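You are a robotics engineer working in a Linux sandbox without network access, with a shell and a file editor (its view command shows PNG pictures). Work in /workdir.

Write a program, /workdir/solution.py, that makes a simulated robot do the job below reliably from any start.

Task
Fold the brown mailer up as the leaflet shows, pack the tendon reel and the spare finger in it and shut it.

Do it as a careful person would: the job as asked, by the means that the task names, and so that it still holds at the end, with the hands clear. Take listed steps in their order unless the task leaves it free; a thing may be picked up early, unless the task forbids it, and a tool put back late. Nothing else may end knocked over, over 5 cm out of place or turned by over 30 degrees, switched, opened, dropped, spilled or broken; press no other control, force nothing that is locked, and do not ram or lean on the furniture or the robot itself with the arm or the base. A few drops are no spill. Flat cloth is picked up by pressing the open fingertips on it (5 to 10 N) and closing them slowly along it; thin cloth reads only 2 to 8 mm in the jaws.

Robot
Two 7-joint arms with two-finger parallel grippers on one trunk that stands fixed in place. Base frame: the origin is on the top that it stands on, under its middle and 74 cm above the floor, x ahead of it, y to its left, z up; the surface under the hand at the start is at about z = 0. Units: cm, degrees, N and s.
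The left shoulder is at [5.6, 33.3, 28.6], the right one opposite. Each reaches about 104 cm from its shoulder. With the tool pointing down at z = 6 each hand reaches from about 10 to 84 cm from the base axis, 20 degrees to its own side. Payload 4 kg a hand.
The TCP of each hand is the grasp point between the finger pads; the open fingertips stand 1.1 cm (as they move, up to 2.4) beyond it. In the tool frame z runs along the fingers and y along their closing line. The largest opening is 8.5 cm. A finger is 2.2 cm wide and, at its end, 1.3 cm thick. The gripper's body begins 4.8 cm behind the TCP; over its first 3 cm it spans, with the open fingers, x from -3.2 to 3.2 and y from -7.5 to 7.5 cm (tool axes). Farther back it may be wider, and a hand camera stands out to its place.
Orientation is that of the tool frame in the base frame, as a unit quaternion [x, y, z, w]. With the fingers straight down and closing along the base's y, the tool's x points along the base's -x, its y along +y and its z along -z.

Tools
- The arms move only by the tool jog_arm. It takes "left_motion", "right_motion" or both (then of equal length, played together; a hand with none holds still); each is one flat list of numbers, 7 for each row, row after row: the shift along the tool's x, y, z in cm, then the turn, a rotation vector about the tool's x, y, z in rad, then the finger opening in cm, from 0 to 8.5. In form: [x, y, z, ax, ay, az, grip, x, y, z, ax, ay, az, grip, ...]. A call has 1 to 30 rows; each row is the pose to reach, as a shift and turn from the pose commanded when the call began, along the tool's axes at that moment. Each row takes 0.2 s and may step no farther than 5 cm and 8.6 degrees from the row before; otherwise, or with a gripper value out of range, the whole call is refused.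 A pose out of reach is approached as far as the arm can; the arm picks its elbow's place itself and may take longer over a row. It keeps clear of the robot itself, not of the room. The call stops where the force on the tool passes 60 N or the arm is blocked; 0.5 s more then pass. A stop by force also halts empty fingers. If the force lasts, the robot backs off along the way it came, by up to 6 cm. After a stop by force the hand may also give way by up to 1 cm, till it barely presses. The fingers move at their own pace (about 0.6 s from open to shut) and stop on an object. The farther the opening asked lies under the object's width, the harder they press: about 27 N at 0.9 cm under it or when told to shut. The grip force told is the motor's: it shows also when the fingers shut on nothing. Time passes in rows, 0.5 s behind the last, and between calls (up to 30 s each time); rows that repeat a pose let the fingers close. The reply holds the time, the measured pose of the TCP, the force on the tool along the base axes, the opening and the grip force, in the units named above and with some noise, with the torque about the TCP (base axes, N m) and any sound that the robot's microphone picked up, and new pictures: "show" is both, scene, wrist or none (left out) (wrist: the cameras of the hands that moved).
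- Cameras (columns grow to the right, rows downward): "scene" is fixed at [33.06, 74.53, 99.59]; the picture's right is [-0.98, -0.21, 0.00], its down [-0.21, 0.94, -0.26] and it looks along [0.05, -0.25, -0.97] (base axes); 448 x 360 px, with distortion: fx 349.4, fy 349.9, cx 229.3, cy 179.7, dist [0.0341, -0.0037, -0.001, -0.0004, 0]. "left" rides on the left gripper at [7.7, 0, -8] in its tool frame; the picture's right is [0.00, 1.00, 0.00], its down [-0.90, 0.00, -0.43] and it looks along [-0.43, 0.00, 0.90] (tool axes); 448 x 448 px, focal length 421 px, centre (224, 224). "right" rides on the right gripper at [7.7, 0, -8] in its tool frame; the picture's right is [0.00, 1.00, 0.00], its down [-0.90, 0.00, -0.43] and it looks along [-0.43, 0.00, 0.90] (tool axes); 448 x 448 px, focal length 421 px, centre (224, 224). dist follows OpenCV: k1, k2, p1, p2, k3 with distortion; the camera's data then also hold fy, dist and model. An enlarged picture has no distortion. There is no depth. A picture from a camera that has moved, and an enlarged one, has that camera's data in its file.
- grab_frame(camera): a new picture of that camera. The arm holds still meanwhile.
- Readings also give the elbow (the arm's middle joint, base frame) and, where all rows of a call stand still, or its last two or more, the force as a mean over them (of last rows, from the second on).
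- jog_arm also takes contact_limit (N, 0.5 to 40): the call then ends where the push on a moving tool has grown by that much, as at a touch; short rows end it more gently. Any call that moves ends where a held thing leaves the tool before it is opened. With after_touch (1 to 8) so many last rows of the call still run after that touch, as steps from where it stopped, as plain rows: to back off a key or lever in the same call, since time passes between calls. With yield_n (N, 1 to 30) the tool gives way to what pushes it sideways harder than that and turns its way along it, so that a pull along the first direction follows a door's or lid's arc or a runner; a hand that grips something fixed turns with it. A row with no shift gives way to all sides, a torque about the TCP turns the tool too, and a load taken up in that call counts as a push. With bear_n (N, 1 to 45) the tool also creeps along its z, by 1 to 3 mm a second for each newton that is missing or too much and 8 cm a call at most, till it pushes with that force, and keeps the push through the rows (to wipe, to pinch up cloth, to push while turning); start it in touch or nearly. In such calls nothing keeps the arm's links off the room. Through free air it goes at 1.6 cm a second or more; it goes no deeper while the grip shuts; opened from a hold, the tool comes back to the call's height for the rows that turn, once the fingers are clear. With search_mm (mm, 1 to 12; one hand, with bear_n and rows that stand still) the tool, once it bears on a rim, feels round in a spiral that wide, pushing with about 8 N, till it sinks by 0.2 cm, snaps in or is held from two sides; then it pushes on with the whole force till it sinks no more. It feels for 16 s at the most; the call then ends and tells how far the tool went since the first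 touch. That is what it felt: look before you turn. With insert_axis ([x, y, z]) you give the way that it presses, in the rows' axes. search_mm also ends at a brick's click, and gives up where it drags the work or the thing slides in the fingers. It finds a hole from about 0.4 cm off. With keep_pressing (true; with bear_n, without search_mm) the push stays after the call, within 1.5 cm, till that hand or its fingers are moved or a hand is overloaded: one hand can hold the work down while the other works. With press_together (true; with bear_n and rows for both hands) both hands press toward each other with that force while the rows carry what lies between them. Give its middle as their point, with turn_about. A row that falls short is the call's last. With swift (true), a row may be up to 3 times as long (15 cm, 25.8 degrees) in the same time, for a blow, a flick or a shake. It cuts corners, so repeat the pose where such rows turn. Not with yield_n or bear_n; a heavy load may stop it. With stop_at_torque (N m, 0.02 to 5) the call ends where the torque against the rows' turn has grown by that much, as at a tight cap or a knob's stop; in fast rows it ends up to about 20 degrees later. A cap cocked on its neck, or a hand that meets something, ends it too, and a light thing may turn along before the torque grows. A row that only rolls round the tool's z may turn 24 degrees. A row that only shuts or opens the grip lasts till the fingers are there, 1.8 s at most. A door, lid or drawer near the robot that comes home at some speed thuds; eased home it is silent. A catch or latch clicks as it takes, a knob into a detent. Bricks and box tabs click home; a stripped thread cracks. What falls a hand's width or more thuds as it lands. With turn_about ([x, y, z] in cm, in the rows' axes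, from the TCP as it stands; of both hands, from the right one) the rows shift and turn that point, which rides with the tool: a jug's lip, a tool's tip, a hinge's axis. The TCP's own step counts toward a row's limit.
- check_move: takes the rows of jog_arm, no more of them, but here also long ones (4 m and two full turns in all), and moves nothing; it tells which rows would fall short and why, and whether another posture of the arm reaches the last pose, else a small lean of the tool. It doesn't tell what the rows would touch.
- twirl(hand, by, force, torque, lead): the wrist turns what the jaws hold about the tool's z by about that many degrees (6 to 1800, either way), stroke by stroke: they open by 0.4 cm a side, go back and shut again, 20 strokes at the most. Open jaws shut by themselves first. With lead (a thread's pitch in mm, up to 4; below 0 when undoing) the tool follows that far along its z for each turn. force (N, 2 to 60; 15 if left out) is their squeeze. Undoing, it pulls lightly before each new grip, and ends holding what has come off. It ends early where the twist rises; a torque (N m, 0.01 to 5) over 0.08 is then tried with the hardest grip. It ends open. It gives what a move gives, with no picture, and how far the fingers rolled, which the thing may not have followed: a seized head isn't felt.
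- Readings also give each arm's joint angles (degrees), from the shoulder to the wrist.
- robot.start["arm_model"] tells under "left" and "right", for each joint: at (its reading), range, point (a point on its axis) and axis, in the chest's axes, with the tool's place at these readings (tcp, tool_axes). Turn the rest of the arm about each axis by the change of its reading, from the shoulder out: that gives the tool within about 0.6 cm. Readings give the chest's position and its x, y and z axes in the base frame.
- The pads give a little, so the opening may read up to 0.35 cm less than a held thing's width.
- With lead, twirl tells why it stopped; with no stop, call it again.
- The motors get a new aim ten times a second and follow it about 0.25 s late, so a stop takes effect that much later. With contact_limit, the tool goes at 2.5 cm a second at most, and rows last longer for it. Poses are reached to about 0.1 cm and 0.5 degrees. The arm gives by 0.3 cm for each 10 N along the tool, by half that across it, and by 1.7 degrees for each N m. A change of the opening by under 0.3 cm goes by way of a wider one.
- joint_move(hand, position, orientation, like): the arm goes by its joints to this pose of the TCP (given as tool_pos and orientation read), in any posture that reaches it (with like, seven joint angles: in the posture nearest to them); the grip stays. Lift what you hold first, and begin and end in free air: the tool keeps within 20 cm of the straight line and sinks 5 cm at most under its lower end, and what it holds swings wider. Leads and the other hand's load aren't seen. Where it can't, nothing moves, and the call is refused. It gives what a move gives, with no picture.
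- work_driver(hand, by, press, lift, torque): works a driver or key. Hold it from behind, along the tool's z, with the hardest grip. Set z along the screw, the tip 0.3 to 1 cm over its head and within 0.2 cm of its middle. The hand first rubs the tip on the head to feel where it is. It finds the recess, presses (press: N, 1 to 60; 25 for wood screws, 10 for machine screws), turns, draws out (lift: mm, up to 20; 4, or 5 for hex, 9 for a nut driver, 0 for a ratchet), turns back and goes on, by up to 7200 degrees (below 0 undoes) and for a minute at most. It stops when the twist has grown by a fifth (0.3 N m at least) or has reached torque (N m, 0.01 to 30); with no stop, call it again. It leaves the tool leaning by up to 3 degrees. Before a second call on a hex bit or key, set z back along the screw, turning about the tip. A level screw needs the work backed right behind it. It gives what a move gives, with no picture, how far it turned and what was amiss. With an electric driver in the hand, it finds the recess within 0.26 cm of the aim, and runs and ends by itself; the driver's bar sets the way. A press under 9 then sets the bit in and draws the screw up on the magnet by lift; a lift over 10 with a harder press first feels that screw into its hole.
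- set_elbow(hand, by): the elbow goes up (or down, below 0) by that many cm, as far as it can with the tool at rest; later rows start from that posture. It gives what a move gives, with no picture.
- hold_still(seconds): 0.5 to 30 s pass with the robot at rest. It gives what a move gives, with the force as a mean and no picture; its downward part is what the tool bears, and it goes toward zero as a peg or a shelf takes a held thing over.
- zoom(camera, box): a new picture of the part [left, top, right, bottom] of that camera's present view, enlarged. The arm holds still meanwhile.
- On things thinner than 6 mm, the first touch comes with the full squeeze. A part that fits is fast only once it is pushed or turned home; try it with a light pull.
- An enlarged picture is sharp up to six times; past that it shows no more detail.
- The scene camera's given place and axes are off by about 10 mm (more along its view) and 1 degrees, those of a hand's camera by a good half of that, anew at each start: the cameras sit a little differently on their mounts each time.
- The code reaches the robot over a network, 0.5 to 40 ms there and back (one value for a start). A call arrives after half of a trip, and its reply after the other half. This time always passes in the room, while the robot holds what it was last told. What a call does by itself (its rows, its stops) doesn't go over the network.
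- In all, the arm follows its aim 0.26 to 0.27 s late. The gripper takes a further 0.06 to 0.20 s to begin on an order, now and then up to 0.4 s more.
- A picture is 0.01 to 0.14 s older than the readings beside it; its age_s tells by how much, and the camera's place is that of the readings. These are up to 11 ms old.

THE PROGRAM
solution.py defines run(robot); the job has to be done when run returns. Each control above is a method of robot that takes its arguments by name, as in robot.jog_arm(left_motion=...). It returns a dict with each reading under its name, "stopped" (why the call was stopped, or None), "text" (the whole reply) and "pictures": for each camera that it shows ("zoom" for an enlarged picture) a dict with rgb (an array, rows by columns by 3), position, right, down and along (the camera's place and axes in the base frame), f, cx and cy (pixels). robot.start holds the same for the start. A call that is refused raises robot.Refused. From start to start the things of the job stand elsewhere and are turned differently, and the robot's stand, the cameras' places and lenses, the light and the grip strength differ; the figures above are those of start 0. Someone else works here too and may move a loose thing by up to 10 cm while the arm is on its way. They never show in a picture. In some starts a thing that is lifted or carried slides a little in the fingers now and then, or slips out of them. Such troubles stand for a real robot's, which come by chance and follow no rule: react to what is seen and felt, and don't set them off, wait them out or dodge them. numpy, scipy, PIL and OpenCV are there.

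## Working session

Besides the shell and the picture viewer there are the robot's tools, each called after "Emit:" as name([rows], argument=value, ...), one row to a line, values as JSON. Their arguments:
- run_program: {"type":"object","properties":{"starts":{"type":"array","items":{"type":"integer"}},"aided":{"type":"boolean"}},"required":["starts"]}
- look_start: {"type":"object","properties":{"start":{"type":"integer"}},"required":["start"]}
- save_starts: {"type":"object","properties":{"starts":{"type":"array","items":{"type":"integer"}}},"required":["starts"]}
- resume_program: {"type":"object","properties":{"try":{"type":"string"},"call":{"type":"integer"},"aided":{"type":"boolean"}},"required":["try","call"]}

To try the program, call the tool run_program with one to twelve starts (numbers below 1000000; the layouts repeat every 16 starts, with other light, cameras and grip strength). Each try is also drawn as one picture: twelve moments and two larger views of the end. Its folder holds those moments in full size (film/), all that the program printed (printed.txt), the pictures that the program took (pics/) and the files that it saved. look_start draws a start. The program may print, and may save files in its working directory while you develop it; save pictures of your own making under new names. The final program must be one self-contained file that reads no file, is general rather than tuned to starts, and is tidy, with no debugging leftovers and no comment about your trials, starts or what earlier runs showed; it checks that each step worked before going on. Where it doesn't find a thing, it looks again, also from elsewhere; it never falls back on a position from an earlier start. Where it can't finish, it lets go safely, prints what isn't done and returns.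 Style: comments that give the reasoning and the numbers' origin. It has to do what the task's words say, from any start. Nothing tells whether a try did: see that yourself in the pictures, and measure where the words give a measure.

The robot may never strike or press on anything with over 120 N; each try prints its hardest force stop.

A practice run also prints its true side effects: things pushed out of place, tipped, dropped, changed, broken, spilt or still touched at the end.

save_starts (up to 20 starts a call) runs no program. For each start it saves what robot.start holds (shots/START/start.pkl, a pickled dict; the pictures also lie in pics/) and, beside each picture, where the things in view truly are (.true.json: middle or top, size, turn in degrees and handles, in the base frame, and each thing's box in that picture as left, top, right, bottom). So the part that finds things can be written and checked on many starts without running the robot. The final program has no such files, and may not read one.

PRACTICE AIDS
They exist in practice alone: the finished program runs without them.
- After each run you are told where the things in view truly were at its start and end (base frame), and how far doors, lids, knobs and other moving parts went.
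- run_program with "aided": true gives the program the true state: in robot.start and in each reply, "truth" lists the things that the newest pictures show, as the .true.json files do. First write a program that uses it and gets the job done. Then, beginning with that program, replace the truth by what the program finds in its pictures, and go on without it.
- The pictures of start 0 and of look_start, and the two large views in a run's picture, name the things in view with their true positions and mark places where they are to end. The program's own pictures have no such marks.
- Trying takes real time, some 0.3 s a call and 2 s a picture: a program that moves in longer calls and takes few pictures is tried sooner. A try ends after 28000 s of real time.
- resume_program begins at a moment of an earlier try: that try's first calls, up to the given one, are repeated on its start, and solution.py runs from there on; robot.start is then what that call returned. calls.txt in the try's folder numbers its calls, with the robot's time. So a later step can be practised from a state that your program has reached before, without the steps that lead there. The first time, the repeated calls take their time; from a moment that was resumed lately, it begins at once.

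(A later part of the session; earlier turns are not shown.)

```bash
cd /workdir; cat src/a_core.py
```

```text
"""Fold the brown mailer as its leaflet shows, pack the reel and the spare finger, and shut it.

One hand holds the card while the other bends one crease at a time.  Every bend is a stroke
written in the mailer's own frame; a small planner picks the hand, its lean and the hold, and
slides the card to a better place on the table when nothing fits where it lies.
Units: cm, degrees, N, s.
"""
import contextlib
import functools
import itertools
import time
from collections import namedtuple

import cv2
import numpy as np
from scipy import ndimage, sparse, spatial
from scipy.sparse.csgraph import dijkstra
from scipy.spatial.transform import Rotation

X, Y, Z = SAME = np.eye(3)
HANDS = ('left', 'right')
OTHER = {'left': 'right', 'right': 'left'}
SIGN = {'left': -1, 'right': 1}          # of the mailer's sides, along its own X


class Trouble(Exception):
    """A step cannot be done or did not work."""


class Stuck(Trouble):
    """An arm cannot go on the way it was sent, though nothing has been touched."""


# ---------------------------------------------------------------------------- small geometry

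def norm(v):
    return np.sqrt(np.einsum('...i,...i', v, v))


def unit(v):
    return np.asarray(v, float) / norm(v)[..., None]


@functools.lru_cache(maxsize=256)
def _cross_matrices(*axis):
    x, y, z = unit(axis)
    cross = np.array([[0, -z, y], [z, 0, -x], [-y, x, 0]])
    return cross, cross @ cross


def rot(axis, degrees):
    """Rotation matrices about one axis; degrees may be an array."""
    cross, square = _cross_matrices(*axis)
    a = np.radians(degrees)[..., None, None]
    return SAME + np.sin(a) * cross + (1 - np.cos(a)) * square


def apply(R, v):
    return np.einsum('...ij,...j->...i', R, v)


def rotvec(R):
    return Rotation.from_matrix(R).as_rotvec()


def wrap(degrees):
    return (np.asarray(degrees) + 180) % 360 - 180


def heading(v):
    return np.degrees(np.arctan2(v[..., 1], v[..., 0]))


def ramp(x, start, end):
    """0 before start, 1 after end, linear between."""
    return float(np.clip((x - start) / (end - start), 0, 1))


def upright(yaw):
    """The tool pointing straight down, its x (the camera's side) towards this heading."""
    return rot(Z, yaw) @ np.diag([1., -1., -1.])


def leaned(R, towards, degrees):
    """The tool R with its wrist leaned towards a level direction."""
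    return rot((-towards[1], towards[0], 0), degrees) @ R


def lean_of(R):
    return np.degrees(np.arccos(np.clip(-R[..., 2, 2], -1, 1)))


def to_world(site, points):
    """Mailer frame to base frame; a site is the mailer's (x, y, yaw)."""
    (x, y, yaw), (u, v, w) = (np.moveaxis(np.asarray(part, float), -1, 0) for part in (site, points))
    cos, sin = np.cos(np.radians(yaw)), np.sin(np.radians(yaw))
    return np.stack(np.broadcast_arrays(x + cos * u - sin * v, y + sin * u + cos * v, w), -1)


# ---------------------------------------------------------------------------- the card
# Mailer frame: origin under the middle of the base, +Y towards the lid, +X to its right.
# The outline and the creases were measured in rectified close-ups of the flat blank.

CARD = 0.24                               # thickness; the creases lie at half of it
HALF_X, HALF_Y, HEIGHT = 8.7, 5.1, 6.05   # creases round the base, and the walls' height
LID, TUCK, WING_X, EAR_X = 10.0, 5.5, 7.75, 8.4
SIDE_END = 21.25                          # free edge of an inner wall in the flat blank
Panel = namedtuple('Panel', 'parent crease out outline')   # out: from the crease, when flat


def _panels():
    def both(half):
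        return np.array(half + [(-x, y) for x, y in half[::-1]])

    panels = {
        'base': Panel(None, -5.1, -Y, both([(8.7, -5.1), (8.7, 5.1)])),    # it can rock on its back crease
        'front wall': Panel('base', 5.1, -Y, both([(8.4, -11.15), (8.4, -5.1)])),
        'back wall': Panel('base', 5.1, Y, both([(8.4, 5.1), (8.4, 11.15)])),
        'lid': Panel('back wall', 11.15, Y, both([(7.75, 11.15), (7.75, 21.15)])),
        'tuck flap': Panel('lid', 21.15, Y, both([(7.3, 21.15), (7.3, 24.4), (6.65, 26.0), (5.0, 26.65)])),
    }
    ear = np.array([(8.4, 5.4), (13.15, 5.4), (13.15, 9.4), (10.7, 10.9), (8.4, 11.0)])
    wing = np.array([(7.75, 11.4), (8.6, 11.5), (10.7, 12.9), (13.0, 15.6), (13.0, 18.8), (7.75, 20.6)])
    for side, s in SIGN.items():
        for name, parent, crease, outline in (
                ('front ear', 'front wall', EAR_X, ear * [1, -1]),
                ('back ear', 'back wall', EAR_X, ear),
                ('lid wing', 'lid', WING_X, wing),
                ('outer wall', 'base', 8.7, [(8.7, -5.2), (14.75, -5.2), (14.75, 5.2), (8.7, 5.2)]),
                ('wall top', f'{side} outer wall', 14.75, [(14.75, -4.9), (15.35, -4.9), (15.35, 4.9), (14.75, 4.9)]),
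                ('inner wall', f'{side} wall top', 15.35, [(15.35, -4.85), (21.25, -4.65), (21.25, 4.65), (15.35, 4.85)])):
            panels[f'{side} {name}'] = Panel(parent, crease, s * X, np.array(outline) * [s, 1])
    return panels


PANELS = _panels()


def along_outline(outline, spacing):
    """Points round a closed polygon, about so far apart."""
    ends = np.roll(outline, -1, 0)
    return np.concatenate([np.linspace(a, b, int(np.ceil(norm(b - a) / spacing)), endpoint=False)
                           for a, b in zip(outline, ends)])


def within(outline, points, margin=0.):
    contour = outline.astype('f4')
    return np.array([cv2.pointPolygonTest(contour, (float(x), float(y)), True) > margin for x, y in points], bool)


def spread_over(outline):
    """Rim and face of a panel as points, closer together than the hand's thinnest link (1.3)."""
    low, high = outline.min(0), outline.max(0)
    grid = np.mgrid[low[0]:high[0]:1.1, low[1]:high[1]:1.1].reshape(2, -1).T
    return np.concatenate([along_outline(outline, 0.8), grid[within(outline, grid, 0.4)]])


DOTS = {name: spread_over(panel.outline) for name, panel in PANELS.items()}


def _lineage(name):
    return (*_lineage(PANELS[name].parent), name) if name else ()


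LINEAGE = {name: _lineage(name) for name in PANELS}              # the creases between the table and a panel


@functools.lru_cache(maxsize=4096)
def _placement(name, *angles):
    if name is None:
        return SAME, np.zeros(3)
    parent, crease, out, _ = PANELS[name]
    (R, t), turn = _placement(parent, *angles[:-1]), rot((out[1], -out[0], 0), angles[-1])
    pivot = out * crease + Z * CARD / 2
    return R @ turn, R @ (pivot - turn @ pivot) + t


def placement(name, folds):
    """(R, t) that take a panel from the flat blank to where these fold angles put it."""
    return _placement(name, *(float(folds.get(crease, 0)) for crease in LINEAGE[name]))


def on_panel(name, flat, folds, level=CARD / 2):
    """Where points of the flat blank are; level 0 is the outer face and CARD the inner one."""
    R, t = placement(name, folds)
    flat = np.asarray(flat, float)
    return flat @ R[:, :2].T + R[:, 2] * level + t


def raised_dots(folds, names=PANELS):
    """Points of the card that stand above the table, in the mailer frame."""
    dots = np.concatenate([on_panel(name, DOTS[name], folds) for name in names])
    return np.concatenate([dots[dots[:, 2] > 0.5], [[0, 0, -99]]])


# ---------------------------------------------------------------------------- hand and arm
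# Sizes in the tool frame, from side views of the gripper and from touching the table with it.

PAD_X, PAD_Y = 1.1, 0.72                  # half width and thickness of a fingertip
OPEN = 8.5
Pose = namedtuple('Pose', 'p R grip')


def tip_z(grip):
    """How far the fingertips stand beyond the TCP; they swing back as they open."""
    return np.interp(grip, [0, 2, 4, 6, 8.5], [2.4, 2.43, 2.25, 1.87, 1.09])


@functools.lru_cache(maxsize=256)
def hand_boxes(grip):
    """The hand as boxes (x0, x1, |y|0, |y|1, z0, z1); the first two are the finger's end."""
    t, h = tip_z(grip), grip / 2
    return np.array([
        (-1.1, 1.1, h, h + 0.72, t - 3.7, t),                    # pad
        (-0.8, 0.8, h + 0.6, h + 1.4, t - 3.6, t - 0.55),        # back of the finger
        (-1.95, 1.95, h + 0.1, h + 1.7, t - 4.8, t - 3.3),       # its joint
        (-0.8, 0.8, h + 1.4, h + 3.1, t - 5.7, t - 4.1),         # its lever
        (-1.95, 1.95, h * 0.7, h + 1.3, -6.5, t - 4.6),          # inner link
        (-1.3, 1.3, 6.0, 7.45, -6.5, -2.9),                      # outer link: stays out when shut
        (-1.95, 1.95, -1, 2.8, -6.5, -4.8),                      # palm
        (-1.95, 1.95, -1, 7.0, -9.7, -6.3),
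        (-5.3, 0, -1, 1.6, -12.5, -8.3),                         # plug
        (-4.0, 4.0, -1, 4.0, -31, -9.5),                         # body and wrist
        (4.0, 10.6, -1, 1.6, -13, -8.0),                         # hand camera
        (3.0, 8.4, -1, 4.9, -17.5, -13.8)], 'f4')                # the wrist's own camera housing


def hand_gap(pose, dots, parts=slice(None)):
    """Least distance, axis by axis, from some parts of the hand to a set of points; 3 cm at most."""
    q = (pose.R.T @ dots.T - (pose.p @ pose.R)[:, None]).astype('f4')
    q[1] = abs(q[1])
    q = q[:, None, (abs(q[0] - 2.6) < 11) & (q[1] < 10.5) & (q[2] < 5.5)]
    b = hand_boxes(pose.grip)[parts].T[:, :, None]
    return float(np.maximum(b[0::2] - q, q - b[1::2]).max(0).min(initial=3))


def lowest_link(pose):
    """Height of the hand's lowest point other than the fingers' ends."""
    b = hand_boxes(pose.grip)[2:]
    x, y, z = pose.R[2]
    return pose.p[2] + ((b[:, :2] * x).min(1) - b[:, 3] * abs(y) + (b[:, 4:] * z).min(1)).min()


# The same hand as balls (x, y, z, radius) for the rougher tests against the room and the other arm.
BALLS = np.array([(0, s * y, z, r) for s in (1, -1)
                  for y, z, r in ((0.6, 1.0, 1.3), (1.2, -2.0, 2.2), (6.7, -4.0, 1.5), (5.8, -7.6, 2.4))]
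                 + [(0, 0, -7, 3.4), (-0.6, 0, -11.5, 5.0), (8.5, 0, -10.2, 2.6), (6, 2.6, -15.6, 2.9),
                    (6, -2.6, -15.6, 2.9), (0, 0, -18, 4.5), (0, 0, -24.5, 4.9), (0, 0, -31, 6.0)])
BALL_SPREAD = np.zeros(len(BALLS))
BALL_SPREAD[[0, 1, 4, 5]] = 0.5, 0.5, -0.5, -0.5                 # the fingers' balls move with the opening
LINK_RADII = np.array([5.3] * 10)
ARM_RADII = np.concatenate([BALLS[:, 3], LINK_RADII])

# The arm, from robot.start['arm_model']: shoulder, upper arm, forearm, wrist centre to TCP.
SHOULDER = {'left': np.array([6, 33, 28.58]), 'right': np.array([6, -33, 28.58])}
UPPER_ARM, FOREARM, WRIST = 42.08, 31.43, 30.95


def hand_balls(p, R, grip):
    fixed = (R.reshape(-1, 3) @ BALLS[:, :3].T).reshape(*R.shape[:-1], len(BALLS))
    spread = R[..., 1:2] * np.asarray(grip)[..., None, None] * BALL_SPREAD
    return np.swapaxes(p[..., None] + fixed + spread, -1, -2)


def posture(hand, p, R):
    """Elbow, wrist and ease of the arm with its elbow up, as the robot carries it.

    Ease is the least margin to a joint's limit, in cm or in steps of 3 to 5 degrees; it is
    negative where the pose should not be asked for.
    """
    axis = R[..., 2]
    wrist = p - WRIST * axis
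    span = norm(wrist - SHOULDER[hand])
    towards = (wrist - SHOULDER[hand]) / span[..., None]
    level = norm(towards[..., :2]) + 1e-9
    cosine = np.clip((UPPER_ARM ** 2 + span ** 2 - FOREARM ** 2) / (2 * UPPER_ARM * span), -1, 1)
    up = (Z - towards * towards[..., 2:]) / level[..., None]
    elbow = SHOULDER[hand] + UPPER_ARM * (towards * cosine[..., None] + up * np.sqrt(1 - cosine ** 2)[..., None])
    fore = np.einsum('...i,...ij->...j', unit(wrist - elbow), R)     # the forearm in tool axes
    bend = np.degrees(np.arccos(np.clip(fore[..., 2], -1, 1)))       # joint 6
    roll = heading(fore)                                             # joint 7
    sideways = (towards[..., 0] * axis[..., 1] - towards[..., 1] * axis[..., 0]) / level
    under = (unit(wrist - elbow) * up).sum(-1) * (axis * towards).sum(-1) \
        - (unit(wrist - elbow) * towards).sum(-1) * (axis * up).sum(-1)
    twist = np.degrees(np.arctan2(abs(sideways), under))             # joint 5
    ease = np.minimum.reduce([71.5 - span, span - 25.5, span * level - 12,
                              (113 - bend) / 3, (bend - 14) / 3, (160 - abs(roll)) / 4, (110 - twist) / 5,
                              (165 - abs(heading(towards))) / 5])
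    return elbow, wrist, ease


def arm_balls(hand, p, R, grip, elbow=None):
    """Centres of the balls of hand, forearm and upper arm (ARM_RADII), and the arm's ease."""
    usual, wrist, ease = posture(hand, p, R)
    elbow = (usual if elbow is None else elbow)[..., None, :]
    fore = elbow + (wrist[..., None, :] - elbow) * np.linspace(0, 0.8, 5)[:, None]
    upper = SHOULDER[hand] + (elbow - SHOULDER[hand]) * np.linspace(0.17, 0.83, 5)[:, None]
    return np.concatenate([hand_balls(p, R, grip), fore, upper], -2), ease


def balls_gap(a, a_radii, b, b_radii):
    """Least gap between two sets of balls; leading axes broadcast."""
    squared = (a ** 2).sum(-1)[..., :, None] + (b ** 2).sum(-1)[..., None, :] - 2 * a @ np.swapaxes(b, -1, -2)
    return (np.sqrt(np.maximum(squared, 0)) - a_radii[:, None] - b_radii).min((-1, -2))
```

```bash
cd /workdir; cat src/b_strokes.py
```

```text
# ---------------------------------------------------------------------------- holds
# The blank weighs a quarter of a newton, so the second hand has to hold it for every bend.
# Two fingertips set apart keep it from pivoting.

Hold = namedtuple('Hold', 'kind side pose hover')


def backed_off(pose, by):
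    return pose._replace(p=pose.p - pose.R[:, 2] * by)


def swivelled(pose, pivot, turn):
    return Pose(pivot + turn @ (pose.p - pivot), turn @ pose.R, pose.grip)


def press(kind, side, spot, yaw, lean, grip):
    """Both fingertips on a spot of the card; the tool leans about the line through them."""
    R = upright(yaw)
    R = leaned(R, R[:, 0], lean)
    tip = np.array(spot, float) + Z * PAD_X * abs(np.sin(np.radians(lean)))
    pose = Pose(tip - R[:, 2] * tip_z(grip), R, grip)
    return Hold(kind, side, pose, pose._replace(p=pose.p + Z * 2.5 - R[:, 2] * 2.5))


ERECT = {'back wall': 85, 'front wall': 88, 'lid': -43}     # how the box stands once its sides are locked


def on_lid_end(folds, x, camera, depth, grip=0):
    """The jaws round the tuck flap, in line with it, so deep from its free edge."""
    R = leaned(upright(camera), Y, 90 - folds['back wall'] - folds['lid'] - folds.get('tuck flap', 0))
    return Pose(on_panel('tuck flap', (x, 21.15 + TUCK - depth), folds) - R[:, 2] * tip_z(0), R, grip)


def _holds():
    holds = []
    leans = (-38, -20, 0, 20, 35)
    # One tip on the base, behind the reach of the overbent front wall, yet far enough from the
    # back crease that lifting the wall (3 N) cannot prise the base up.
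    for x, angle, turn, lean in itertools.product((-6.5, 0, 6.5), range(0, 181, 30), (-90, 90), leans):
        spot = np.array([x, 2.0, CARD]) + rot(Z, angle) @ X * 3.5
        if abs(spot[0]) <= 6.6:
            holds.append(press('base', None, spot, angle + turn, lean, 6.3))
    for side, s in SIGN.items():
        for yaw, lean in itertools.product(range(0, 360, 30), leans):
            grip = 5 + 1.8 * np.cos(np.radians(yaw)) ** 2        # the flap is wider than it is long
            holds.append(press('flap', side, (17.7 * s, 0, CARD), yaw, lean, grip))
        for yaw, lean in itertools.product((0, 180), (0, 15, 30, 45)):
            R = leaned(upright(yaw), s * X, lean)
            for x in (2.5, 4, 5.5):                               # beside the thumb notch
                pose = Pose(np.array([x * s, -HALF_Y, 3.0]) - R[:, 2] * tip_z(0), R, 0)
                holds.append(Hold('pinch', side, pose, backed_off(Pose(pose.p - Y * 1.0, R, 5.6), 7)))
        # On top of a finished side: the tips lie across its outer edge and leave the wing room to pass.
        # Leaned further, they would squeeze the box out sideways.
        for yaw, lean, y in itertools.product((0, 180), (15, 22), (0.5, -1)):
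            R = leaned(upright(yaw), s * X, lean)
            slope = R[:, 0] * np.sign(R[0, 0]) * s
            tip = np.array([(HALF_X + CARD / 2) * s, y, HEIGHT + CARD]) + slope * (PAD_X - 0.7)
            pose = Pose(tip - R[:, 2] * tip_z(5.5), R, 5.5)
            holds.append(Hold('rim', side, pose, pose._replace(p=pose.p + Z * 1.5 + s * X * 2.5)))
    for x, camera in itertools.product((-2.5, 0, 2.5), (0, 180)):  # deep enough to hold the lid itself
        holds.append(Hold('lid', None, on_lid_end(ERECT, x, camera, 6.6), on_lid_end(ERECT, x, camera, -0.4, OPEN)))
    return holds


HOLDS = _holds()


# ---------------------------------------------------------------------------- strokes
# A crease gives elastically up to 13 degrees, yields at 1 N cm for each cm of its length, and
# when let go keeps 0.56 of the largest bend.  So a flap that is to stand near 90 degrees is
# bent to about 145.  A stroke is a list of (pose of the tool, fold angles meanwhile).

KEEPS = 0.5
TIP_CORNERS = np.array([(i * x, j * y, z) for i in (1, -1) for j in (1, -1)
                        for x, y, z in ((PAD_X, PAD_Y, 2.4), (0.8, 1.4, 1.85))])


def low_corner(R, out, grip=0):
    """From the TCP to the lowest point of the fingertips' side that faces against `out`."""
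    across = int(np.argmax(abs(out @ R[:, :2])))
    half = np.array([PAD_X, grip / 2 + PAD_Y])
    corner = -half * np.sign(R[2, :2].round(3))
    corner[across] = -half[across] * np.sign(out @ R[:, across])
    return R @ np.append(corner, tip_z(grip))


def pushing(name, flat, folds, R):
    """The shut fingers just touching the outer face of a panel at a point of it."""
    normal = -placement(name, folds)[0][:, 2]
    corners = TIP_CORNERS @ R.T
    height = corners @ normal
    weights = np.exp((height.min() - height) / 0.35)             # hands over smoothly between corners
    offset = weights @ corners / weights.sum()
    return Pose(on_panel(name, flat, folds, 0) - offset + normal * (offset @ normal - height.min()), R, 0)


# A flat flap is started by friction on its free edge.  Long flaps bow under that push; `top` is
# the shape that the first lift ends in, `rest` what the creases keep of it, and `ride` how far
# above the fingertip the edge then lies.
Lift = namedtuple('Lift', 'panel out reach push top rest ride')
LIFTS = {'front wall': Lift('front wall', -Y, HALF_Y + HEIGHT, 12, {'front wall': 40}, {'front wall': 17}, 1.5),
         'back wall': Lift('tuck flap', Y, HALF_Y + HEIGHT + LID + TUCK, 4.5,
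                           {'back wall': 8, 'lid': 37, 'tuck flap': 8}, {'back wall': 0, 'lid': 10, 'tuck flap': 1}, 2.4)}


def swung(lift, folds, inward=0.):
    """From a flat flap's free edge to a point of its outer face, `inward` from that edge."""
    name, reach = lift.panel, lift.reach - inward
    while PANELS[name].crease > reach:
        name = PANELS[name].parent
    return on_panel(name, lift.out[:2] * reach, folds, 0) - lift.out * lift.reach


def first_lift(lift, touching, folds):
    """The poses that start a flat flap: over the table beside its edge, on it, at the edge, and up."""
    beside = touching.p + lift.out * 1.3
    return [(touching._replace(p=p), folds) for p in (beside + Z * 3.5, beside, touching.p, touching.p + swung(lift, lift.top))]


def is_begun(lift, folds):
    """Whether the free edge is high enough to ride on the finger without a first lift."""
    return swung(lift, {**folds, 'base': 0})[2] > lift.ride + 0.7


def wall_stroke(name, folds, x, camera, sideways, forward):
    """Raise the front or the back wall by its free edge and overbend it.

    A fingertip pressed against the edge takes it along an arc by friction.  Once the flap is
    steep, the tip pushes its face.  The back wall is led by the far end of the lid.  That end
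    only stays pressed to the finger while the lid's crease keeps yielding, so its arc spirals in.
    """
    lift, front = LIFTS[name], name == 'front wall'
    R = leaned(leaned(upright(camera), X, sideways), -lift.out, forward)
    touching = Pose(lift.out * lift.reach + X * x - low_corner(R, lift.out), R, 0)
    furthest = 143 if front else 122
    rest = {**folds, **({name: 74} if front else {name: 56, 'lid': 20})}

    def bowed(angle):
        return {name: angle} if front else {name: angle, 'lid': np.interp(angle, [0, 9, 25, 45, 65, 100], [10, 29, 36, 40, 40, 34]),
                                            'tuck flap': np.interp(angle, [0, 9, 50, 70], [1, 6, 6, 2])}

    def at(shape, preload=0.):
        steep = ramp(sum(shape.values()), 80 + forward, 95 + forward)
        p = touching.p + swung(lift, shape, preload * (1 - steep) + lift.ride * steep) + R[:, 2] * lift.ride * (1 - steep)
        return touching._replace(p=p + Z * 0.2 * steep), {**folds, **shape}

    begun = is_begun(lift, folds)
    first = {part: folds.get(part, 0) for part in lift.rest} if begun else lift.rest
    shapes = map(bowed, np.arange(20, furthest, 7) if front else [1.5, 3, 5, 7, *np.arange(9, furthest, 5)])
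    shapes = itertools.dropwhile(lambda shape: swung(lift, shape)[2] < swung(lift, first)[2], shapes)
    path = [at(first, -3.5)] * 4 if begun else first_lift(lift, touching, folds)
    path += [at(first, -1.0)] * 3 + [at(first)]
    path += [at(shape, 0.1 * ramp(shape[name], 65, 40)) for shape in shapes] + [at(bowed(furthest))] * 5
    for angle in np.arange(furthest - 8, 61 if front else 33, -8):
        pose, shape = at(bowed(angle))
        path.append((pose, shape if angle > rest[name] else rest))
    return path + [(pose._replace(p=pose.p + lift.out + Z * 5), rest)]


def upright_stroke(folds, x, camera, sideways):
    """Set the back wall upright and the lid leaning back, out of the hands' way.

    A leaning wall holds its ears too high for the sides to roll over them.  The jaws take the
    tuck flap deep enough to hold the lid as well, and use the lid as a push rod on the wall.
    """
    R = leaned(upright(camera), X, sideways)
    rest = {**folds, 'back wall': 88, 'lid': -43, 'left back ear': -46, 'right back ear': -46}

    def at(wall, lid, grip=0, further=0.):
        now = {**folds, 'back wall': wall, 'lid': lid}
        along = leaned(R, Y, 90 - wall - lid)
        tip = on_panel('lid', (x, 21.15 + TUCK - 6.6 - further), now)
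        return Pose(tip - along[:, 2] * tip_z(0), along, grip), now

    first = folds['back wall'], folds['lid']
    knots = np.array([knot for knot in ((70, 2), (90, -18), (150, -60)) if knot[0] > first[0] + 8])
    path = [at(*first, OPEN, further) for further in (-8, -5, -2.5, 0)] + [at(*first, grip) for grip in (6, 4, 2, 0, 0, 0, 0)]
    path += [at(wall, np.interp(wall, [first[0], *knots[:, 0]], [first[1], *knots[:, 1]])) for wall in range(first[0] + 5, 147, 5)]
    path += [at(*state) for state in ((150, -60), (165, -75), (150, -66), (138, -60), (126, -54), (114, -48), (106, -45))]
    path += [at(106, -45, grip) for grip in (2, 4, 6, OPEN, OPEN)]
    return path + [(at(106, -45, OPEN, further)[0], rest) for further in (-4, -8)]


EAR_KNOTS = (-46, -15, 20, 70, 166)


def ear_stroke(name, folds, yaw, leans):
    """Push an ear round its upright crease with the shut fingers, almost flat against its wall.

    It then rests square.  One that stuck out would ride up the rising side and lay its wall back.
    `leans` lists the hand's turn and its lean (outwards, away from the box) at EAR_KNOTS.
    """
    out, back = PANELS[name].out, 'back' in name
    away, furthest, rest = (Y if back else -Y), 166, 88

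    def at(angle, pressing=True):
        late = ramp(angle, 0, 70)                                 # by then the knuckles have to clear the walls
        flat = (out[0] * (EAR_X + 4.2 - 1.0 * late), away[1] * (HALF_Y + 3.3 + 0.8 * late))
        now = {**folds, name: angle}
        if pressing and back:                                     # the free wall gives a little under the push
            now['back wall'] += 6 * np.cos(np.radians(angle))
        turn, outwards, further = (np.interp(angle, EAR_KNOTS, part) for part in np.transpose(leans))
        lean = out * outwards + away * further
        R = leaned(upright((yaw + turn) * out[0]), lean + 1e-9, norm(lean))
        return pushing(name, flat, now, R), {**now, name: angle if pressing else max(angle, rest)}

    start = min(folds.get(name, 0), 0)
    panel = placement(name, {**folds, name: start})[0]
    behind = at(start, False)[0]
    behind = behind._replace(p=behind.p - panel[:, 2] * 1.3)
    easing = [at(angle, False) for angle in range(furthest - 14, rest - 20, -14)]
    return ([(behind._replace(p=behind.p + panel @ out * 3 + out + Z), folds), (behind, folds)]
            + [at(angle) for angle in [*range(start, 30, 7), *range(35, furthest, 11)] + [furthest] * 5]
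            + easing + [(backed_off(easing[-1][0], 5), easing[-1][1])])


SIDE_PARTS = ('outer wall', 'wall top', 'inner wall', 'front ear', 'back ear')


def side_folds(side, folds, raised, rolled):
    """The outer wall pushes the ears in as it rises.  Of the double crease, the first one yields first."""
    ears = {f'{side} {end} ear': max(folds[f'{side} {end} ear'], raised) for end in ('front', 'back')}
    inner = max(min(0.4 * rolled, 14), rolled - 90)
    return {**folds, **ears, f'{side} outer wall': raised, f'{side} wall top': rolled - inner, f'{side} inner wall': inner}


STANDS = 78                               # an outer wall stays above this angle only if its tab holds it


def locked(folds):
    """The angles of the sides that stand, and of the ears inside them."""
    return {f'{side} {part}': 90 for side in SIGN for part in SIDE_PARTS if folds.get(f'{side} outer wall', 0) > STANDS}


def astride(R, out, x, y, height, grip):
    """The jaws closing along `out`, with the outer finger's pad at x and the tips at a height."""
    low = low_corner(R, out, grip)
    return Pose(out * (x - grip / 2) + Y * (y - low[1]) + Z * (height - low[2]), R, grip)


def side_point(side, folds, inward=0.):
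    """Distance from the middle and height of a point on an inner wall's outer face."""
    point = on_panel(f'{side} inner wall', (SIGN[side] * (SIDE_END - inward), 0), folds, 0)
    return point[0] * SIGN[side], point[2]


SIDE_TILT = 3.5                           # lifts a flat side's edge 1.8 cm off the table


def side_stroke(side, folds, y, camera, lean):
    """Raise a side's outer wall, while the holder tilts the card so that a finger gets below its edge.

    The double crease above the wall is only half as strong as its own, so a push on the free edge
    raises the inner wall instead.  That serves as a handle: the jaws shut on it and pull it up.
    """
    out, R, grip = SIGN[side] * X, leaned(upright(camera), Y, lean), 6.8
    below = 1.2                                                   # the tip, under the edge

    def edge(raised, rolled):
        return side_point(side, side_folds(side, folds, raised, rolled))

    def at(x, height, opening, raised, rolled):
        return astride(R, out, x, y, height, opening), side_folds(side, folds, raised, rolled)

    def lifting(rolled, away=0., up=0.):
        """At first the hand leans outwards, which keeps its inner finger above the outer wall."""
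        x, z = edge(0, rolled)
        pose, now = at(x + away, z + up - below, grip, 0, rolled)
        return swivelled(pose, out * x + Z * z, rot(np.cross(Z, out), 18 * ramp(rolled, 40, 10))), now

    path = [lifting(0, 1.2, 5), lifting(0, 1.2), lifting(0)] + [lifting(rolled, -0.1) for rolled in range(2, 47, 4)]
    (x, z), (shut_x, shut_z) = edge(0, 46), edge(0, 90)
    centre, depth = shut_x - CARD / 2, shut_z - (z - below)
    for share in (0.2, 0.4, 0.6, 0.8, 1, 1, 1, 1):
        opening = grip * (1 - share)
        path.append(at((x - grip / 2) * (1 - share) + centre * share + opening / 2, z - below, opening, 0, 45 + 45 * share))
    for raised in [*range(6, 91, 6), 90, 90, 90]:
        x, z = edge(raised, 90 - raised)
        path.append(at(x - CARD / 2, z - depth, 0, raised, 90 - raised))
    path += [at(x + 0.8 * opening, z - depth, opening, 90 - 6 * opening, 6 * opening) for opening in (1.7, 3.4, 5.1, grip, grip)]
    return path + [at(x + 0.8 * grip, z + 1.5, grip, 40, 36)]


def roll_stroke(side, folds, y, camera, lean):
< truncated lines 286-348 >
..._z(width) - 0.6), R, width)


def pack_stroke(item, folds, camera, lean):
    pose = grasp(item, camera, lean)
    return [(pose._replace(p=pose.p + (*item.place, height)), folds) for height in (10, 7.5, 4.5, OVER_FLOOR)]


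def wing_stroke(name, folds, yaw, outward, forward):
    """Lift a wing's edge on the flank of the shut fingers, then lay it flat on the lid with their tip."""
    out, furthest, rest = PANELS[name].out, 175, 92
    R = leaned(leaned(upright(yaw), out, outward), -Y, forward)
    shaft = -R[:, 2] @ placement('lid', folds)[0]                 # towards the wrist, in the lid's axes
    flush = np.degrees(np.arctan2(shaft[2], shaft @ out))         # the wing's angle when it lies along the fingers

    def at(angle, pressing=True):
        now, level = {**folds, name: angle}, {**folds, name: max(angle, flush)}
        edge = [on_panel(name, (out[0] * 13, 17.2), state) for state in (now, level)]
        pose = pushing(name, (out[0] * (13 - 1.6), 17.2 - 1.6 * shaft[1]), level, R)
        return pose._replace(p=pose.p + edge[0] - edge[1]), {**folds, name: angle if pressing else max(angle, rest)}

    below = at(-14)[0]
    easing = [at(angle, False) for angle in range(furthest - 15, rest - 20, -15)]
    return ([(below._replace(p=below.p + out * 3 + Z), folds), (below, folds)]
            + [at(angle) for angle in [*range(0, furthest, 10)] + [furthest] * 12]
            + easing + [(backed_off(easing[-1][0], 5), easing[-1][1])])


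def tuck_stroke(folds, x, camera):
    """Take the tuck flap in the jaws and turn it up, no further than square.

    What it has left of its spring presses on the front wall and is what keeps the lid shut.
    No hold is needed: the leaning lid passes the moment on to the table.
    """
    furthest, rest = 100, 48

    def at(angle, grip=0, depth=3.):
        now = {**folds, 'tuck flap': angle}
        return on_lid_end(now, x, camera, depth, grip), now

    path = [at(0, OPEN, depth) for depth in (-3, 3)] + [at(0, grip) for grip in (6, 4, 2, 0, 0, 0, 0)]
    path += [at(angle) for angle in [*range(6, furthest, 6)] + [furthest] * 4 + [*range(furthest - 7, rest, -7)]]
    return path + [at(rest, grip) for grip in (2, 4, 6, 6)] + [at(rest, 6, -3)]


def shut_stroke(folds, x, camera, sideways):
    """Bring the lid over with one fingertip while the other keeps the tuck flap bent.

    The flap's edge only clears the front wall when it is bent to 106 degrees, more than it keeps
    by itself.  Lid and flap form a roof, and the half open jaws come down on its two slopes.
    """
    loose, first = folds['tuck flap'], folds['back wall'] + folds['lid'] - 90

    def at(tilt, tuck, lean, behind=1.2, grip=OPEN):
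        """The lid leans forward by `tilt`, the hand back by `lean`; the rear tip is so far `behind` the ridge."""
        wall = np.interp(tilt, [first, -25], [folds['back wall'], 91])
        now = {**folds, 'back wall': wall, 'lid': 90 + tilt - wall, 'tuck flap': tuck}
        R = leaned(leaned(upright(camera), X, sideways), Y, lean)
        corner = R @ [-PAD_X * np.sign(round(R[2, 0], 3)), np.sign(R[1, 1]) * grip / 2, tip_z(grip)]
        return Pose(on_panel('lid', (x, 21.15 - behind), now, 0) - corner, R, grip), now

    def roof(tilt, tuck, lean, down):
        """The front tip is so far down the flap; the rule of sines gives the rest."""
        front, rear, ridge = np.sin(np.radians([tilt + tuck - 90 + lean, 90 - tilt - lean, tuck]))
        return at(tilt, tuck, lean, down * front / rear, down * ridge / rear + 0.1)

    start = at(first, loose, 46)[0]
    start = start._replace(p=start.p + Y * 1.5 - Z)
    path = [(backed_off(start, 7), folds), (start, folds)]
    path += [at(tilt, loose, np.interp(tilt, [first, 22], [46, 38])) for tilt in range(first, 22, 7)]
    path += [at(22, loose, 38, grip=grip) for grip in (7, 5.5, 4.7, 4.7)]
    knots = np.array([(24, loose, 32, 3.6), (32, 62, 18, 3.6), (39, 76, 8, 3.6), (45, 90, 0, 3.6), (49, 102, 0, 3.6), (52, 111, 0, 3.5),
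                      (58, 111, 0, 2.9), (64, 110, 0, 2.35), (70, 104, 0, 1.8)])
    path += [roof(*row) for a, b in zip(knots, knots[1:]) for row in np.linspace(a, b, 3, endpoint=False)]
    path += [at(tilt, 100, 0, 5.25, grip) for tilt, grip in ((70, 5.1), (72, 5.3), (74, 5.6), (76, 5.9), (77, 6.2), (78, 6.5), (79, 6.8), (80, 6.8))]
    path += [at(tilt, 90, 0, 5.25, 6.8) for tilt in (83, 86, 88, 90, 91, 91, 91, 91)]
    return path + [(backed_off(path[-1][0], 5), path[-1][1])]


# ---------------------------------------------------------------------------- steps

def some(items, count):
    """So many items spread evenly over a list, with both of its ends."""
    return [items[k] for k in np.linspace(0, len(items) - 1, count).round().astype(int)]


def stacked(poses):
    return Pose(*(np.array(part, float) for part in zip(*poses)))


# What each kind of step is called, and the least angles that it has to leave for the next ones to work.
GOALS = {'wall': lambda name: (f'raise the {name}', {name: 57} if name == 'front wall' else {name: 33, 'lid': -20}),
         'upright': lambda name: ('set the back wall upright', {name: 78, 'lid': -70}),
         'ear': lambda name: (f'fold in the {name}', {name: 72}),
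         'side': lambda side: (f'raise the {side} side', {f'{side} outer wall': 28}),
         'roll': lambda side: (f'roll in and lock the {side} side', {f'{side} outer wall': STANDS}),
         'seat': lambda side: (f'press the {side} tab home', {f'{side} outer wall': STANDS}),
         'pack': lambda item: (f'pack the {item.name}', {}),
         'wing': lambda name: (f'bend the {name}', {name: 82}),
         'tuck': lambda name: (f'bend the {name}', {name: 35}),
         'shut': lambda name: ('shut the lid', {name: 82, 'tuck flap': 78})}


class Step:
    """One bend, with all the strokes and holds that keep clear of the card and of each other."""

    def __init__(self, kind, subject, folds, touched, make, choices, may_hold):
        self.kind, self.subject, self.before = kind, subject, folds
        self.title, self.goal = GOALS[kind](subject)
        self.touched, self.make, self.choices, self.may_hold = touched, make, list(choices), may_hold
        self.after = self.bent = make(*self.choices[0])[-1][1]    # bent: by the stroke alone
        self.strokes, self.tried = None, []                       # tried: (hand, number of its stroke)
        self.barred = []                                          # sites where the hands found no way to it
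        self.limit = dict.fromkeys(HANDS, 3.)                     # on the margin that a hand has with each stroke

    def outcomes(self, folds):
        """All the shapes that a try may have left."""
        if self.kind in ('side', 'roll', 'seat'):
            sprung = itertools.product(range(1, 64, 4), range(1, 125, 8))
            return [side_folds(self.subject, folds, *state) for state in [*sprung, *[(90, 180)] * (self.kind != 'side')]]
        spans = {'back wall': range(1, 110, 4), 'lid': range(-65, 98 if self.kind == 'shut' else 45, 4), 'tuck flap': range(1, 110, 6)}
        angles = itertools.product(*(spans.get(name, range(-62, 130, 3)) for name in self.goal))
        return [{**folds, **dict(zip(self.goal, these))} for these in angles]

    def again(self, seen):
        """The same step, from the shape that a try has left."""
        step = self.remake({**self.before, **{name: round(seen[name]) for name in self.touched if name in seen}})
        step.remake, step.after, step.tried, step.barred = self.remake, self.after, self.tried, self.barred
        return step

    def prepare(self):
        if self.strokes is not None:
            return self
        states = [folds for _, folds in self.make(*self.choices[0])]
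        keys = sorted({0, 1, *some(range(2, len(states)), 22)})
        others = [name for name in PANELS if name not in self.touched]
        dots = {k: (raised_dots(states[k], self.touched), raised_dots(states[k], others)) for k in keys}
        self.strokes, room = [], []
        for choice in self.choices:
            stroke = [pose for pose, _ in self.make(*choice)]
            gap = min(hand_gap(stroke[0]._replace(p=p), dots[0][1]) for p in np.linspace(stroke[0].p, stroke[1].p, 4))
            for k in keys:
                # The links may graze the flap that is being pushed; it gives way.
                gap = min(gap, hand_gap(stroke[k], dots[k][0], slice(2, None)) + 0.6,
                          hand_gap(stroke[k], dots[k][1]), lowest_link(stroke[k]) - CARD)
                if gap < 0.3:
                    break
            else:
                self.strokes.append(stroke)
                room.append(gap)
        self.stroke_room = np.array(room)
        self.keys = stacked([stacked([stroke[0], *some(stroke[1:], 7)]) for stroke in self.strokes])

        if not self.may_hold:
            self.holds, self.apart, self.twist = [None], np.full((len(room), 1), 9.), np.zeros((len(room), 1))
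            return self

        swept = np.concatenate([part for k in keys for part in dots[k]])
        self.holds, room = [], []
        for hold in filter(self.may_hold, HOLDS):
            gripped = {'pinch': ['front wall'], 'lid': ['lid', 'tuck flap'], 'rim': [f'{hold.side} {part}' for part in SIDE_PARTS]}.get(hold.kind, [])
            rest = np.concatenate([raised_dots(states[k], set(PANELS) - set(gripped)) for k in keys]) if gripped else swept
            opened = hold.pose._replace(grip=hold.hover.grip)
            gap = min(hand_gap(opened, np.concatenate(dots[0]), slice(2, None)), hand_gap(hold.pose, rest) + (0.5 if hold.kind == 'rim' else 0.2),
                      hand_gap(hold.hover, np.concatenate(dots[0])), lowest_link(hold.pose) - CARD)
            if gap >= 0.3:
                self.holds.append(hold)
                room.append(gap)
        self.hold_room = np.array(room)
        self.hold_poses = stacked([hold.pose for hold in self.holds])
        self.hovers = stacked([hold.hover for hold in self.holds])
        holder = hand_balls(*self.hold_poses)[:, None]
        radii = BALLS[:, 3] + 1.0 * (BALLS[:, 2] < -20)           # the robot keeps its wrists further apart
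        self.apart = np.array([balls_gap(hand_balls(*stacked(some(stroke, 16))), radii, holder, radii).min(1)
                               for stroke in self.strokes])
        waiting = hand_balls(*stacked([stroke[0] for stroke in self.strokes]))[:, None]
        self.apart = np.minimum(self.apart, balls_gap(waiting, radii, hand_balls(*self.hovers), radii))
        # A push that passes the holder at a distance twists the card under it; it slips near 130 N cm.
        self.twist = np.zeros_like(self.apart)
        if self.kind == 'wall':
            tips = [poses.p + poses.R[..., 2] * 2 for poses in (stacked([stroke[2] for stroke in self.strokes]), self.hold_poses)]
            self.twist = abs(tips[0][:, None, 0] - tips[1][:, 0]) * LIFTS[self.subject].push
            self.apart = np.minimum(self.apart, (105 - self.twist) / 10)
        return self


def wall_step(name, folds):
    front = name == 'front wall'
    choices = itertools.product((-5.5, -2.6, 2.6, 5.5) if front else (-3.8, 3.8), (-90, 90), (0, -14, 14, -28, 28), (0, 10))
    touched = [name] if front else [name, 'lid', 'tuck flap']
    return Step('wall', name, folds, touched, lambda *choice: wall_stroke(name, folds, *choice), choices,
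                lambda hold: hold.kind == ('base' if front else 'flap'))


def upright_step(folds):
    choices = itertools.product((-4, 0, 4), (0, 180), (0, -12, 12))
    return Step('upright', 'back wall', folds, ['back wall', 'lid', 'tuck flap'], lambda *choice: upright_stroke(folds, *choice),
                choices, lambda hold: hold.kind == 'flap')


def ear_step(side, end, folds):
    name = f'{side} {end} ear'
    if end == 'front':
        choices = [(yaw, [(0, *lean)] * 5) for yaw in range(0, 360, 30) for lean in itertools.product((0, 18, 34), (-15, 0, 15))]
    else:
        choices = [(yaw, [(0, *first), (-10, 48, 5), (-33, 24 + last / 2, -5), (-58, 9 + last, -13), (turn, last, -20)])
                   for yaw in (-20, -8, 4, 160, 172, 184) for first in ((52, 6), (48, 15)) for last in (3, 17, 30) for turn in (-70, -88)]
    return Step('ear', name, folds, [name], lambda *choice: ear_stroke(name, folds, *choice), choices,
                lambda hold: hold.kind == 'pinch')


def side_step(side, kind, folds):
    touched = [f'{side} {part}' for part in SIDE_PARTS]
    if folds.get(f'{side} outer wall', 0) > STANDS:
        choices = itertools.product(range(0, 360, 90), (0, -15, 15, -30))
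        return Step('seat', side, folds, touched, lambda *choice: seat_stroke(side, folds, *choice), choices, None)
    choices = itertools.product((-2.4, 2.4) if kind == 'side' else (-1.2, 0, 1.2), (-90, 90), (0, -12, 12, -24, -36))
    stroke = side_stroke if kind == 'side' else roll_stroke
    return Step(kind, side, folds, touched, lambda *choice: stroke(side, folds, *choice), choices,
                lambda hold: hold.kind == 'pinch')


def pack_step(item, folds):
    choices = itertools.product((item.camera, item.camera + 180), (0, -15, 15, -30, 30))
    return Step('pack', item, folds, ['front wall'], lambda *choice: pack_stroke(item, folds, *choice), choices, None)


def wing_step(side, folds):
    name = f'{side} lid wing'
    choices = itertools.product(range(0, 360, 30), (25, 36, 47), (-10, 8, 26))
    return Step('wing', name, folds, [name], lambda *choice: wing_stroke(name, folds, *choice), choices,
                lambda hold: hold.kind == 'lid')


def tuck_step(folds):
    choices = itertools.product((-2.5, 0, 2.5), (0, 180))
    return Step('tuck', 'tuck flap', folds, ['tuck flap'], lambda *choice: tuck_stroke(folds, *choice), choices, None)


def shut_step(folds):
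    choices = itertools.product((-2.5, 0, 2.5), (0, 180), (0, -10, 10, -20, 20))
    return Step('shut', 'lid', folds, ['lid', 'tuck flap', 'front wall'], lambda *choice: shut_stroke(folds, *choice),
                choices, lambda hold: hold.kind == 'rim')


def leaflet_steps():
    """The bends in the leaflet's order, with the packing as soon as the box stands."""
    steps = []

    def add(make, *arguments):
        steps.append(make(*arguments, steps[-1].after if steps else {}))
        steps[-1].remake = functools.partial(make, *arguments)

    add(wall_step, 'front wall')
    add(wall_step, 'back wall')
    add(upright_step)
    steps[-1].after = {**steps[-1].after, 'front wall': 90}       # from here on it is held upright
    for side, end in itertools.product(SIGN, ('back', 'front')):
        add(ear_step, side, end)
    for side, kind in itertools.product(('right', 'left'), ('side', 'roll')):
        add(side_step, side, kind)
    steps[-1].after = {**steps[-1].after, **ERECT}
    for item in (REEL, FINGER):
        add(pack_step, item)
    for side in SIGN:
        add(wing_step, side)
    add(tuck_step)
    add(shut_step)
    return steps
```

```bash
cd /workdir; sed -n 284,350p src/b_strokes.py
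```

```text
def roll_stroke(side, folds, y, camera, lean):
    """Roll a raised side's inner wall over the ears and squeeze until its tab clicks home.

    One finger of the half open jaws leads the inner wall over.  By then the other one has come
    down outside the outer wall, and shutting the jaws finishes the fold.
    """
    out, R, grip = SIGN[side] * X, leaned(upright(camera), Y, lean), 4.6

    def leading(raised, rolled, away=0.):
        now = side_folds(side, folds, raised, rolled)
        x, z = side_point(side, now, 2.3)
        slope = np.radians(raised + rolled)
        shoulder = max(0.68 * np.sin(slope) + 0.55 * np.cos(slope), 0) / max(np.sin(slope), 0.5)
        return astride(R, out, x + shoulder + away + PAD_Y + grip, y, z, grip), now

    def squeezing(opening, height, slack, rolled):
        x = HALF_X + CARD / 2 + slack - max(0.84 - opening, 0) / 2
        return astride(R, out, x, y, height, opening), side_folds(side, folds, 90, rolled)

    def shoving(raised, tilt, opening, away=0.):
        """Leaned outwards, which lifts the inner finger, the outer one pushes the outer wall."""
        tip = on_panel(f'{side} outer wall', (SIGN[side] * (HALF_X + 5.2), y), {f'{side} outer wall': raised}, -0.2) + out * away
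        pose = astride(R, out, tip @ out, y, tip[2], opening)
        return swivelled(pose, tip, rot(np.cross(Z, out), tilt)), side_folds(side, folds, raised, bent)

    risen, bent = folds[f'{side} outer wall'], folds[f'{side} wall top'] + folds[f'{side} inner wall']
    if bent < 65:
        path = [leading(40, 36, 2)] + [leading(*state) for state in (
            (40, 36), (45, 38), (50, 40), (54, 44), (58, 49), (62, 55), (65, 62), (68, 69), (70, 76), (72, 83), (74, 90), (75, 97), (77, 103))]
        path += [squeezing(grip, 5.8, 1.2, 96), squeezing(grip, 5.4, 0.6, 100)]
    else:                                                         # rolled before: its inner wall offers no face to push on
        path = [shoving(risen, 32, 7.4, 1.2)] + [shoving(raised, 32, 7.4) for raised in np.linspace(risen, 90, 8)]
        path += [shoving(90, tilt, grip + tilt * 0.08) for tilt in (26, 20, 14, 7, 0)]
    path.insert(0, (backed_off(path[0][0], 4), path[0][1]))
    path += [squeezing(*row) for row in ((grip, 4.7, 0.3, 110), (grip, 4.0, 0.3, 119), (4.2, 3.4, 0.3, 128), (3.4, 3.0, 0.3, 140),
                                         (2.6, 3.0, 0.3, 150), (1.8, 3.0, 0.2, 162), (1.2, 3.0, 0.1, 172), (0.6, 3.0, 0, 180))]
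    # The tab rides on the base until it is over its slot.  The shut jaws slide down towards it and drag it in.
    bottom = 1.7 + abs(lean) / 40
    path += [squeezing(0, height, 0, 180) for height in (3.0, 3.0, *np.linspace(3.0, bottom, 9))]
    opened = squeezing(3.0, bottom + 0.2, 1.08, 180)
    return path + [opened] * 3 + [(backed_off(opened[0], 8), opened[1])]


def seat_stroke(side, folds, camera, lean):
    """Press on top of a side whose tab has caught on the edge of its slot without clicking home."""
    R = leaned(upright(camera), Y, lean)
    on_top = pushing(f'{side} wall top', (SIGN[side] * (HALF_X + HEIGHT + 0.3), 0), folds, R)
    return [(on_top._replace(p=on_top.p + Z * height), folds) for height in (4, 0.8, 0, 0.8, 4)]


# The reel goes to the back and the spare finger across the front, clear of where the wings and the
# tuck flap come down.  `camera` is the hand's heading there, `tips` their height above the item's underside.
Item = namedtuple('Item', 'name size place camera tips yaws')
REEL = Item('tendon reel', (5, 5, 1.7), (1.0, 1.6), 90, 0.35, range(0, 360, 20))
FINGER = Item('spare finger', (11.5, 1.8, 1.9), (0, -2.1), 0, 0.7, (0, 180))
SQUEEZE = 1.2                             # asked under an item's width: the full grip
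OVER_FLOOR = 1.8                          # from this high on, an item is lowered by feel


def grasp(item, camera, lean):
    """The hand round an item that lies at the origin, leaned about its closing line."""
    R, width = leaned(upright(camera), upright(camera)[:, 0], lean), item.size[1]
    pad = Z * (item.tips + PAD_X * abs(R[2, 0]) - 0.6 * R[2, 2])  # 0.6 up from the tips
    return Pose(pad - R[:, 2] * (tip_z(width) - 0.6), R, width)
```

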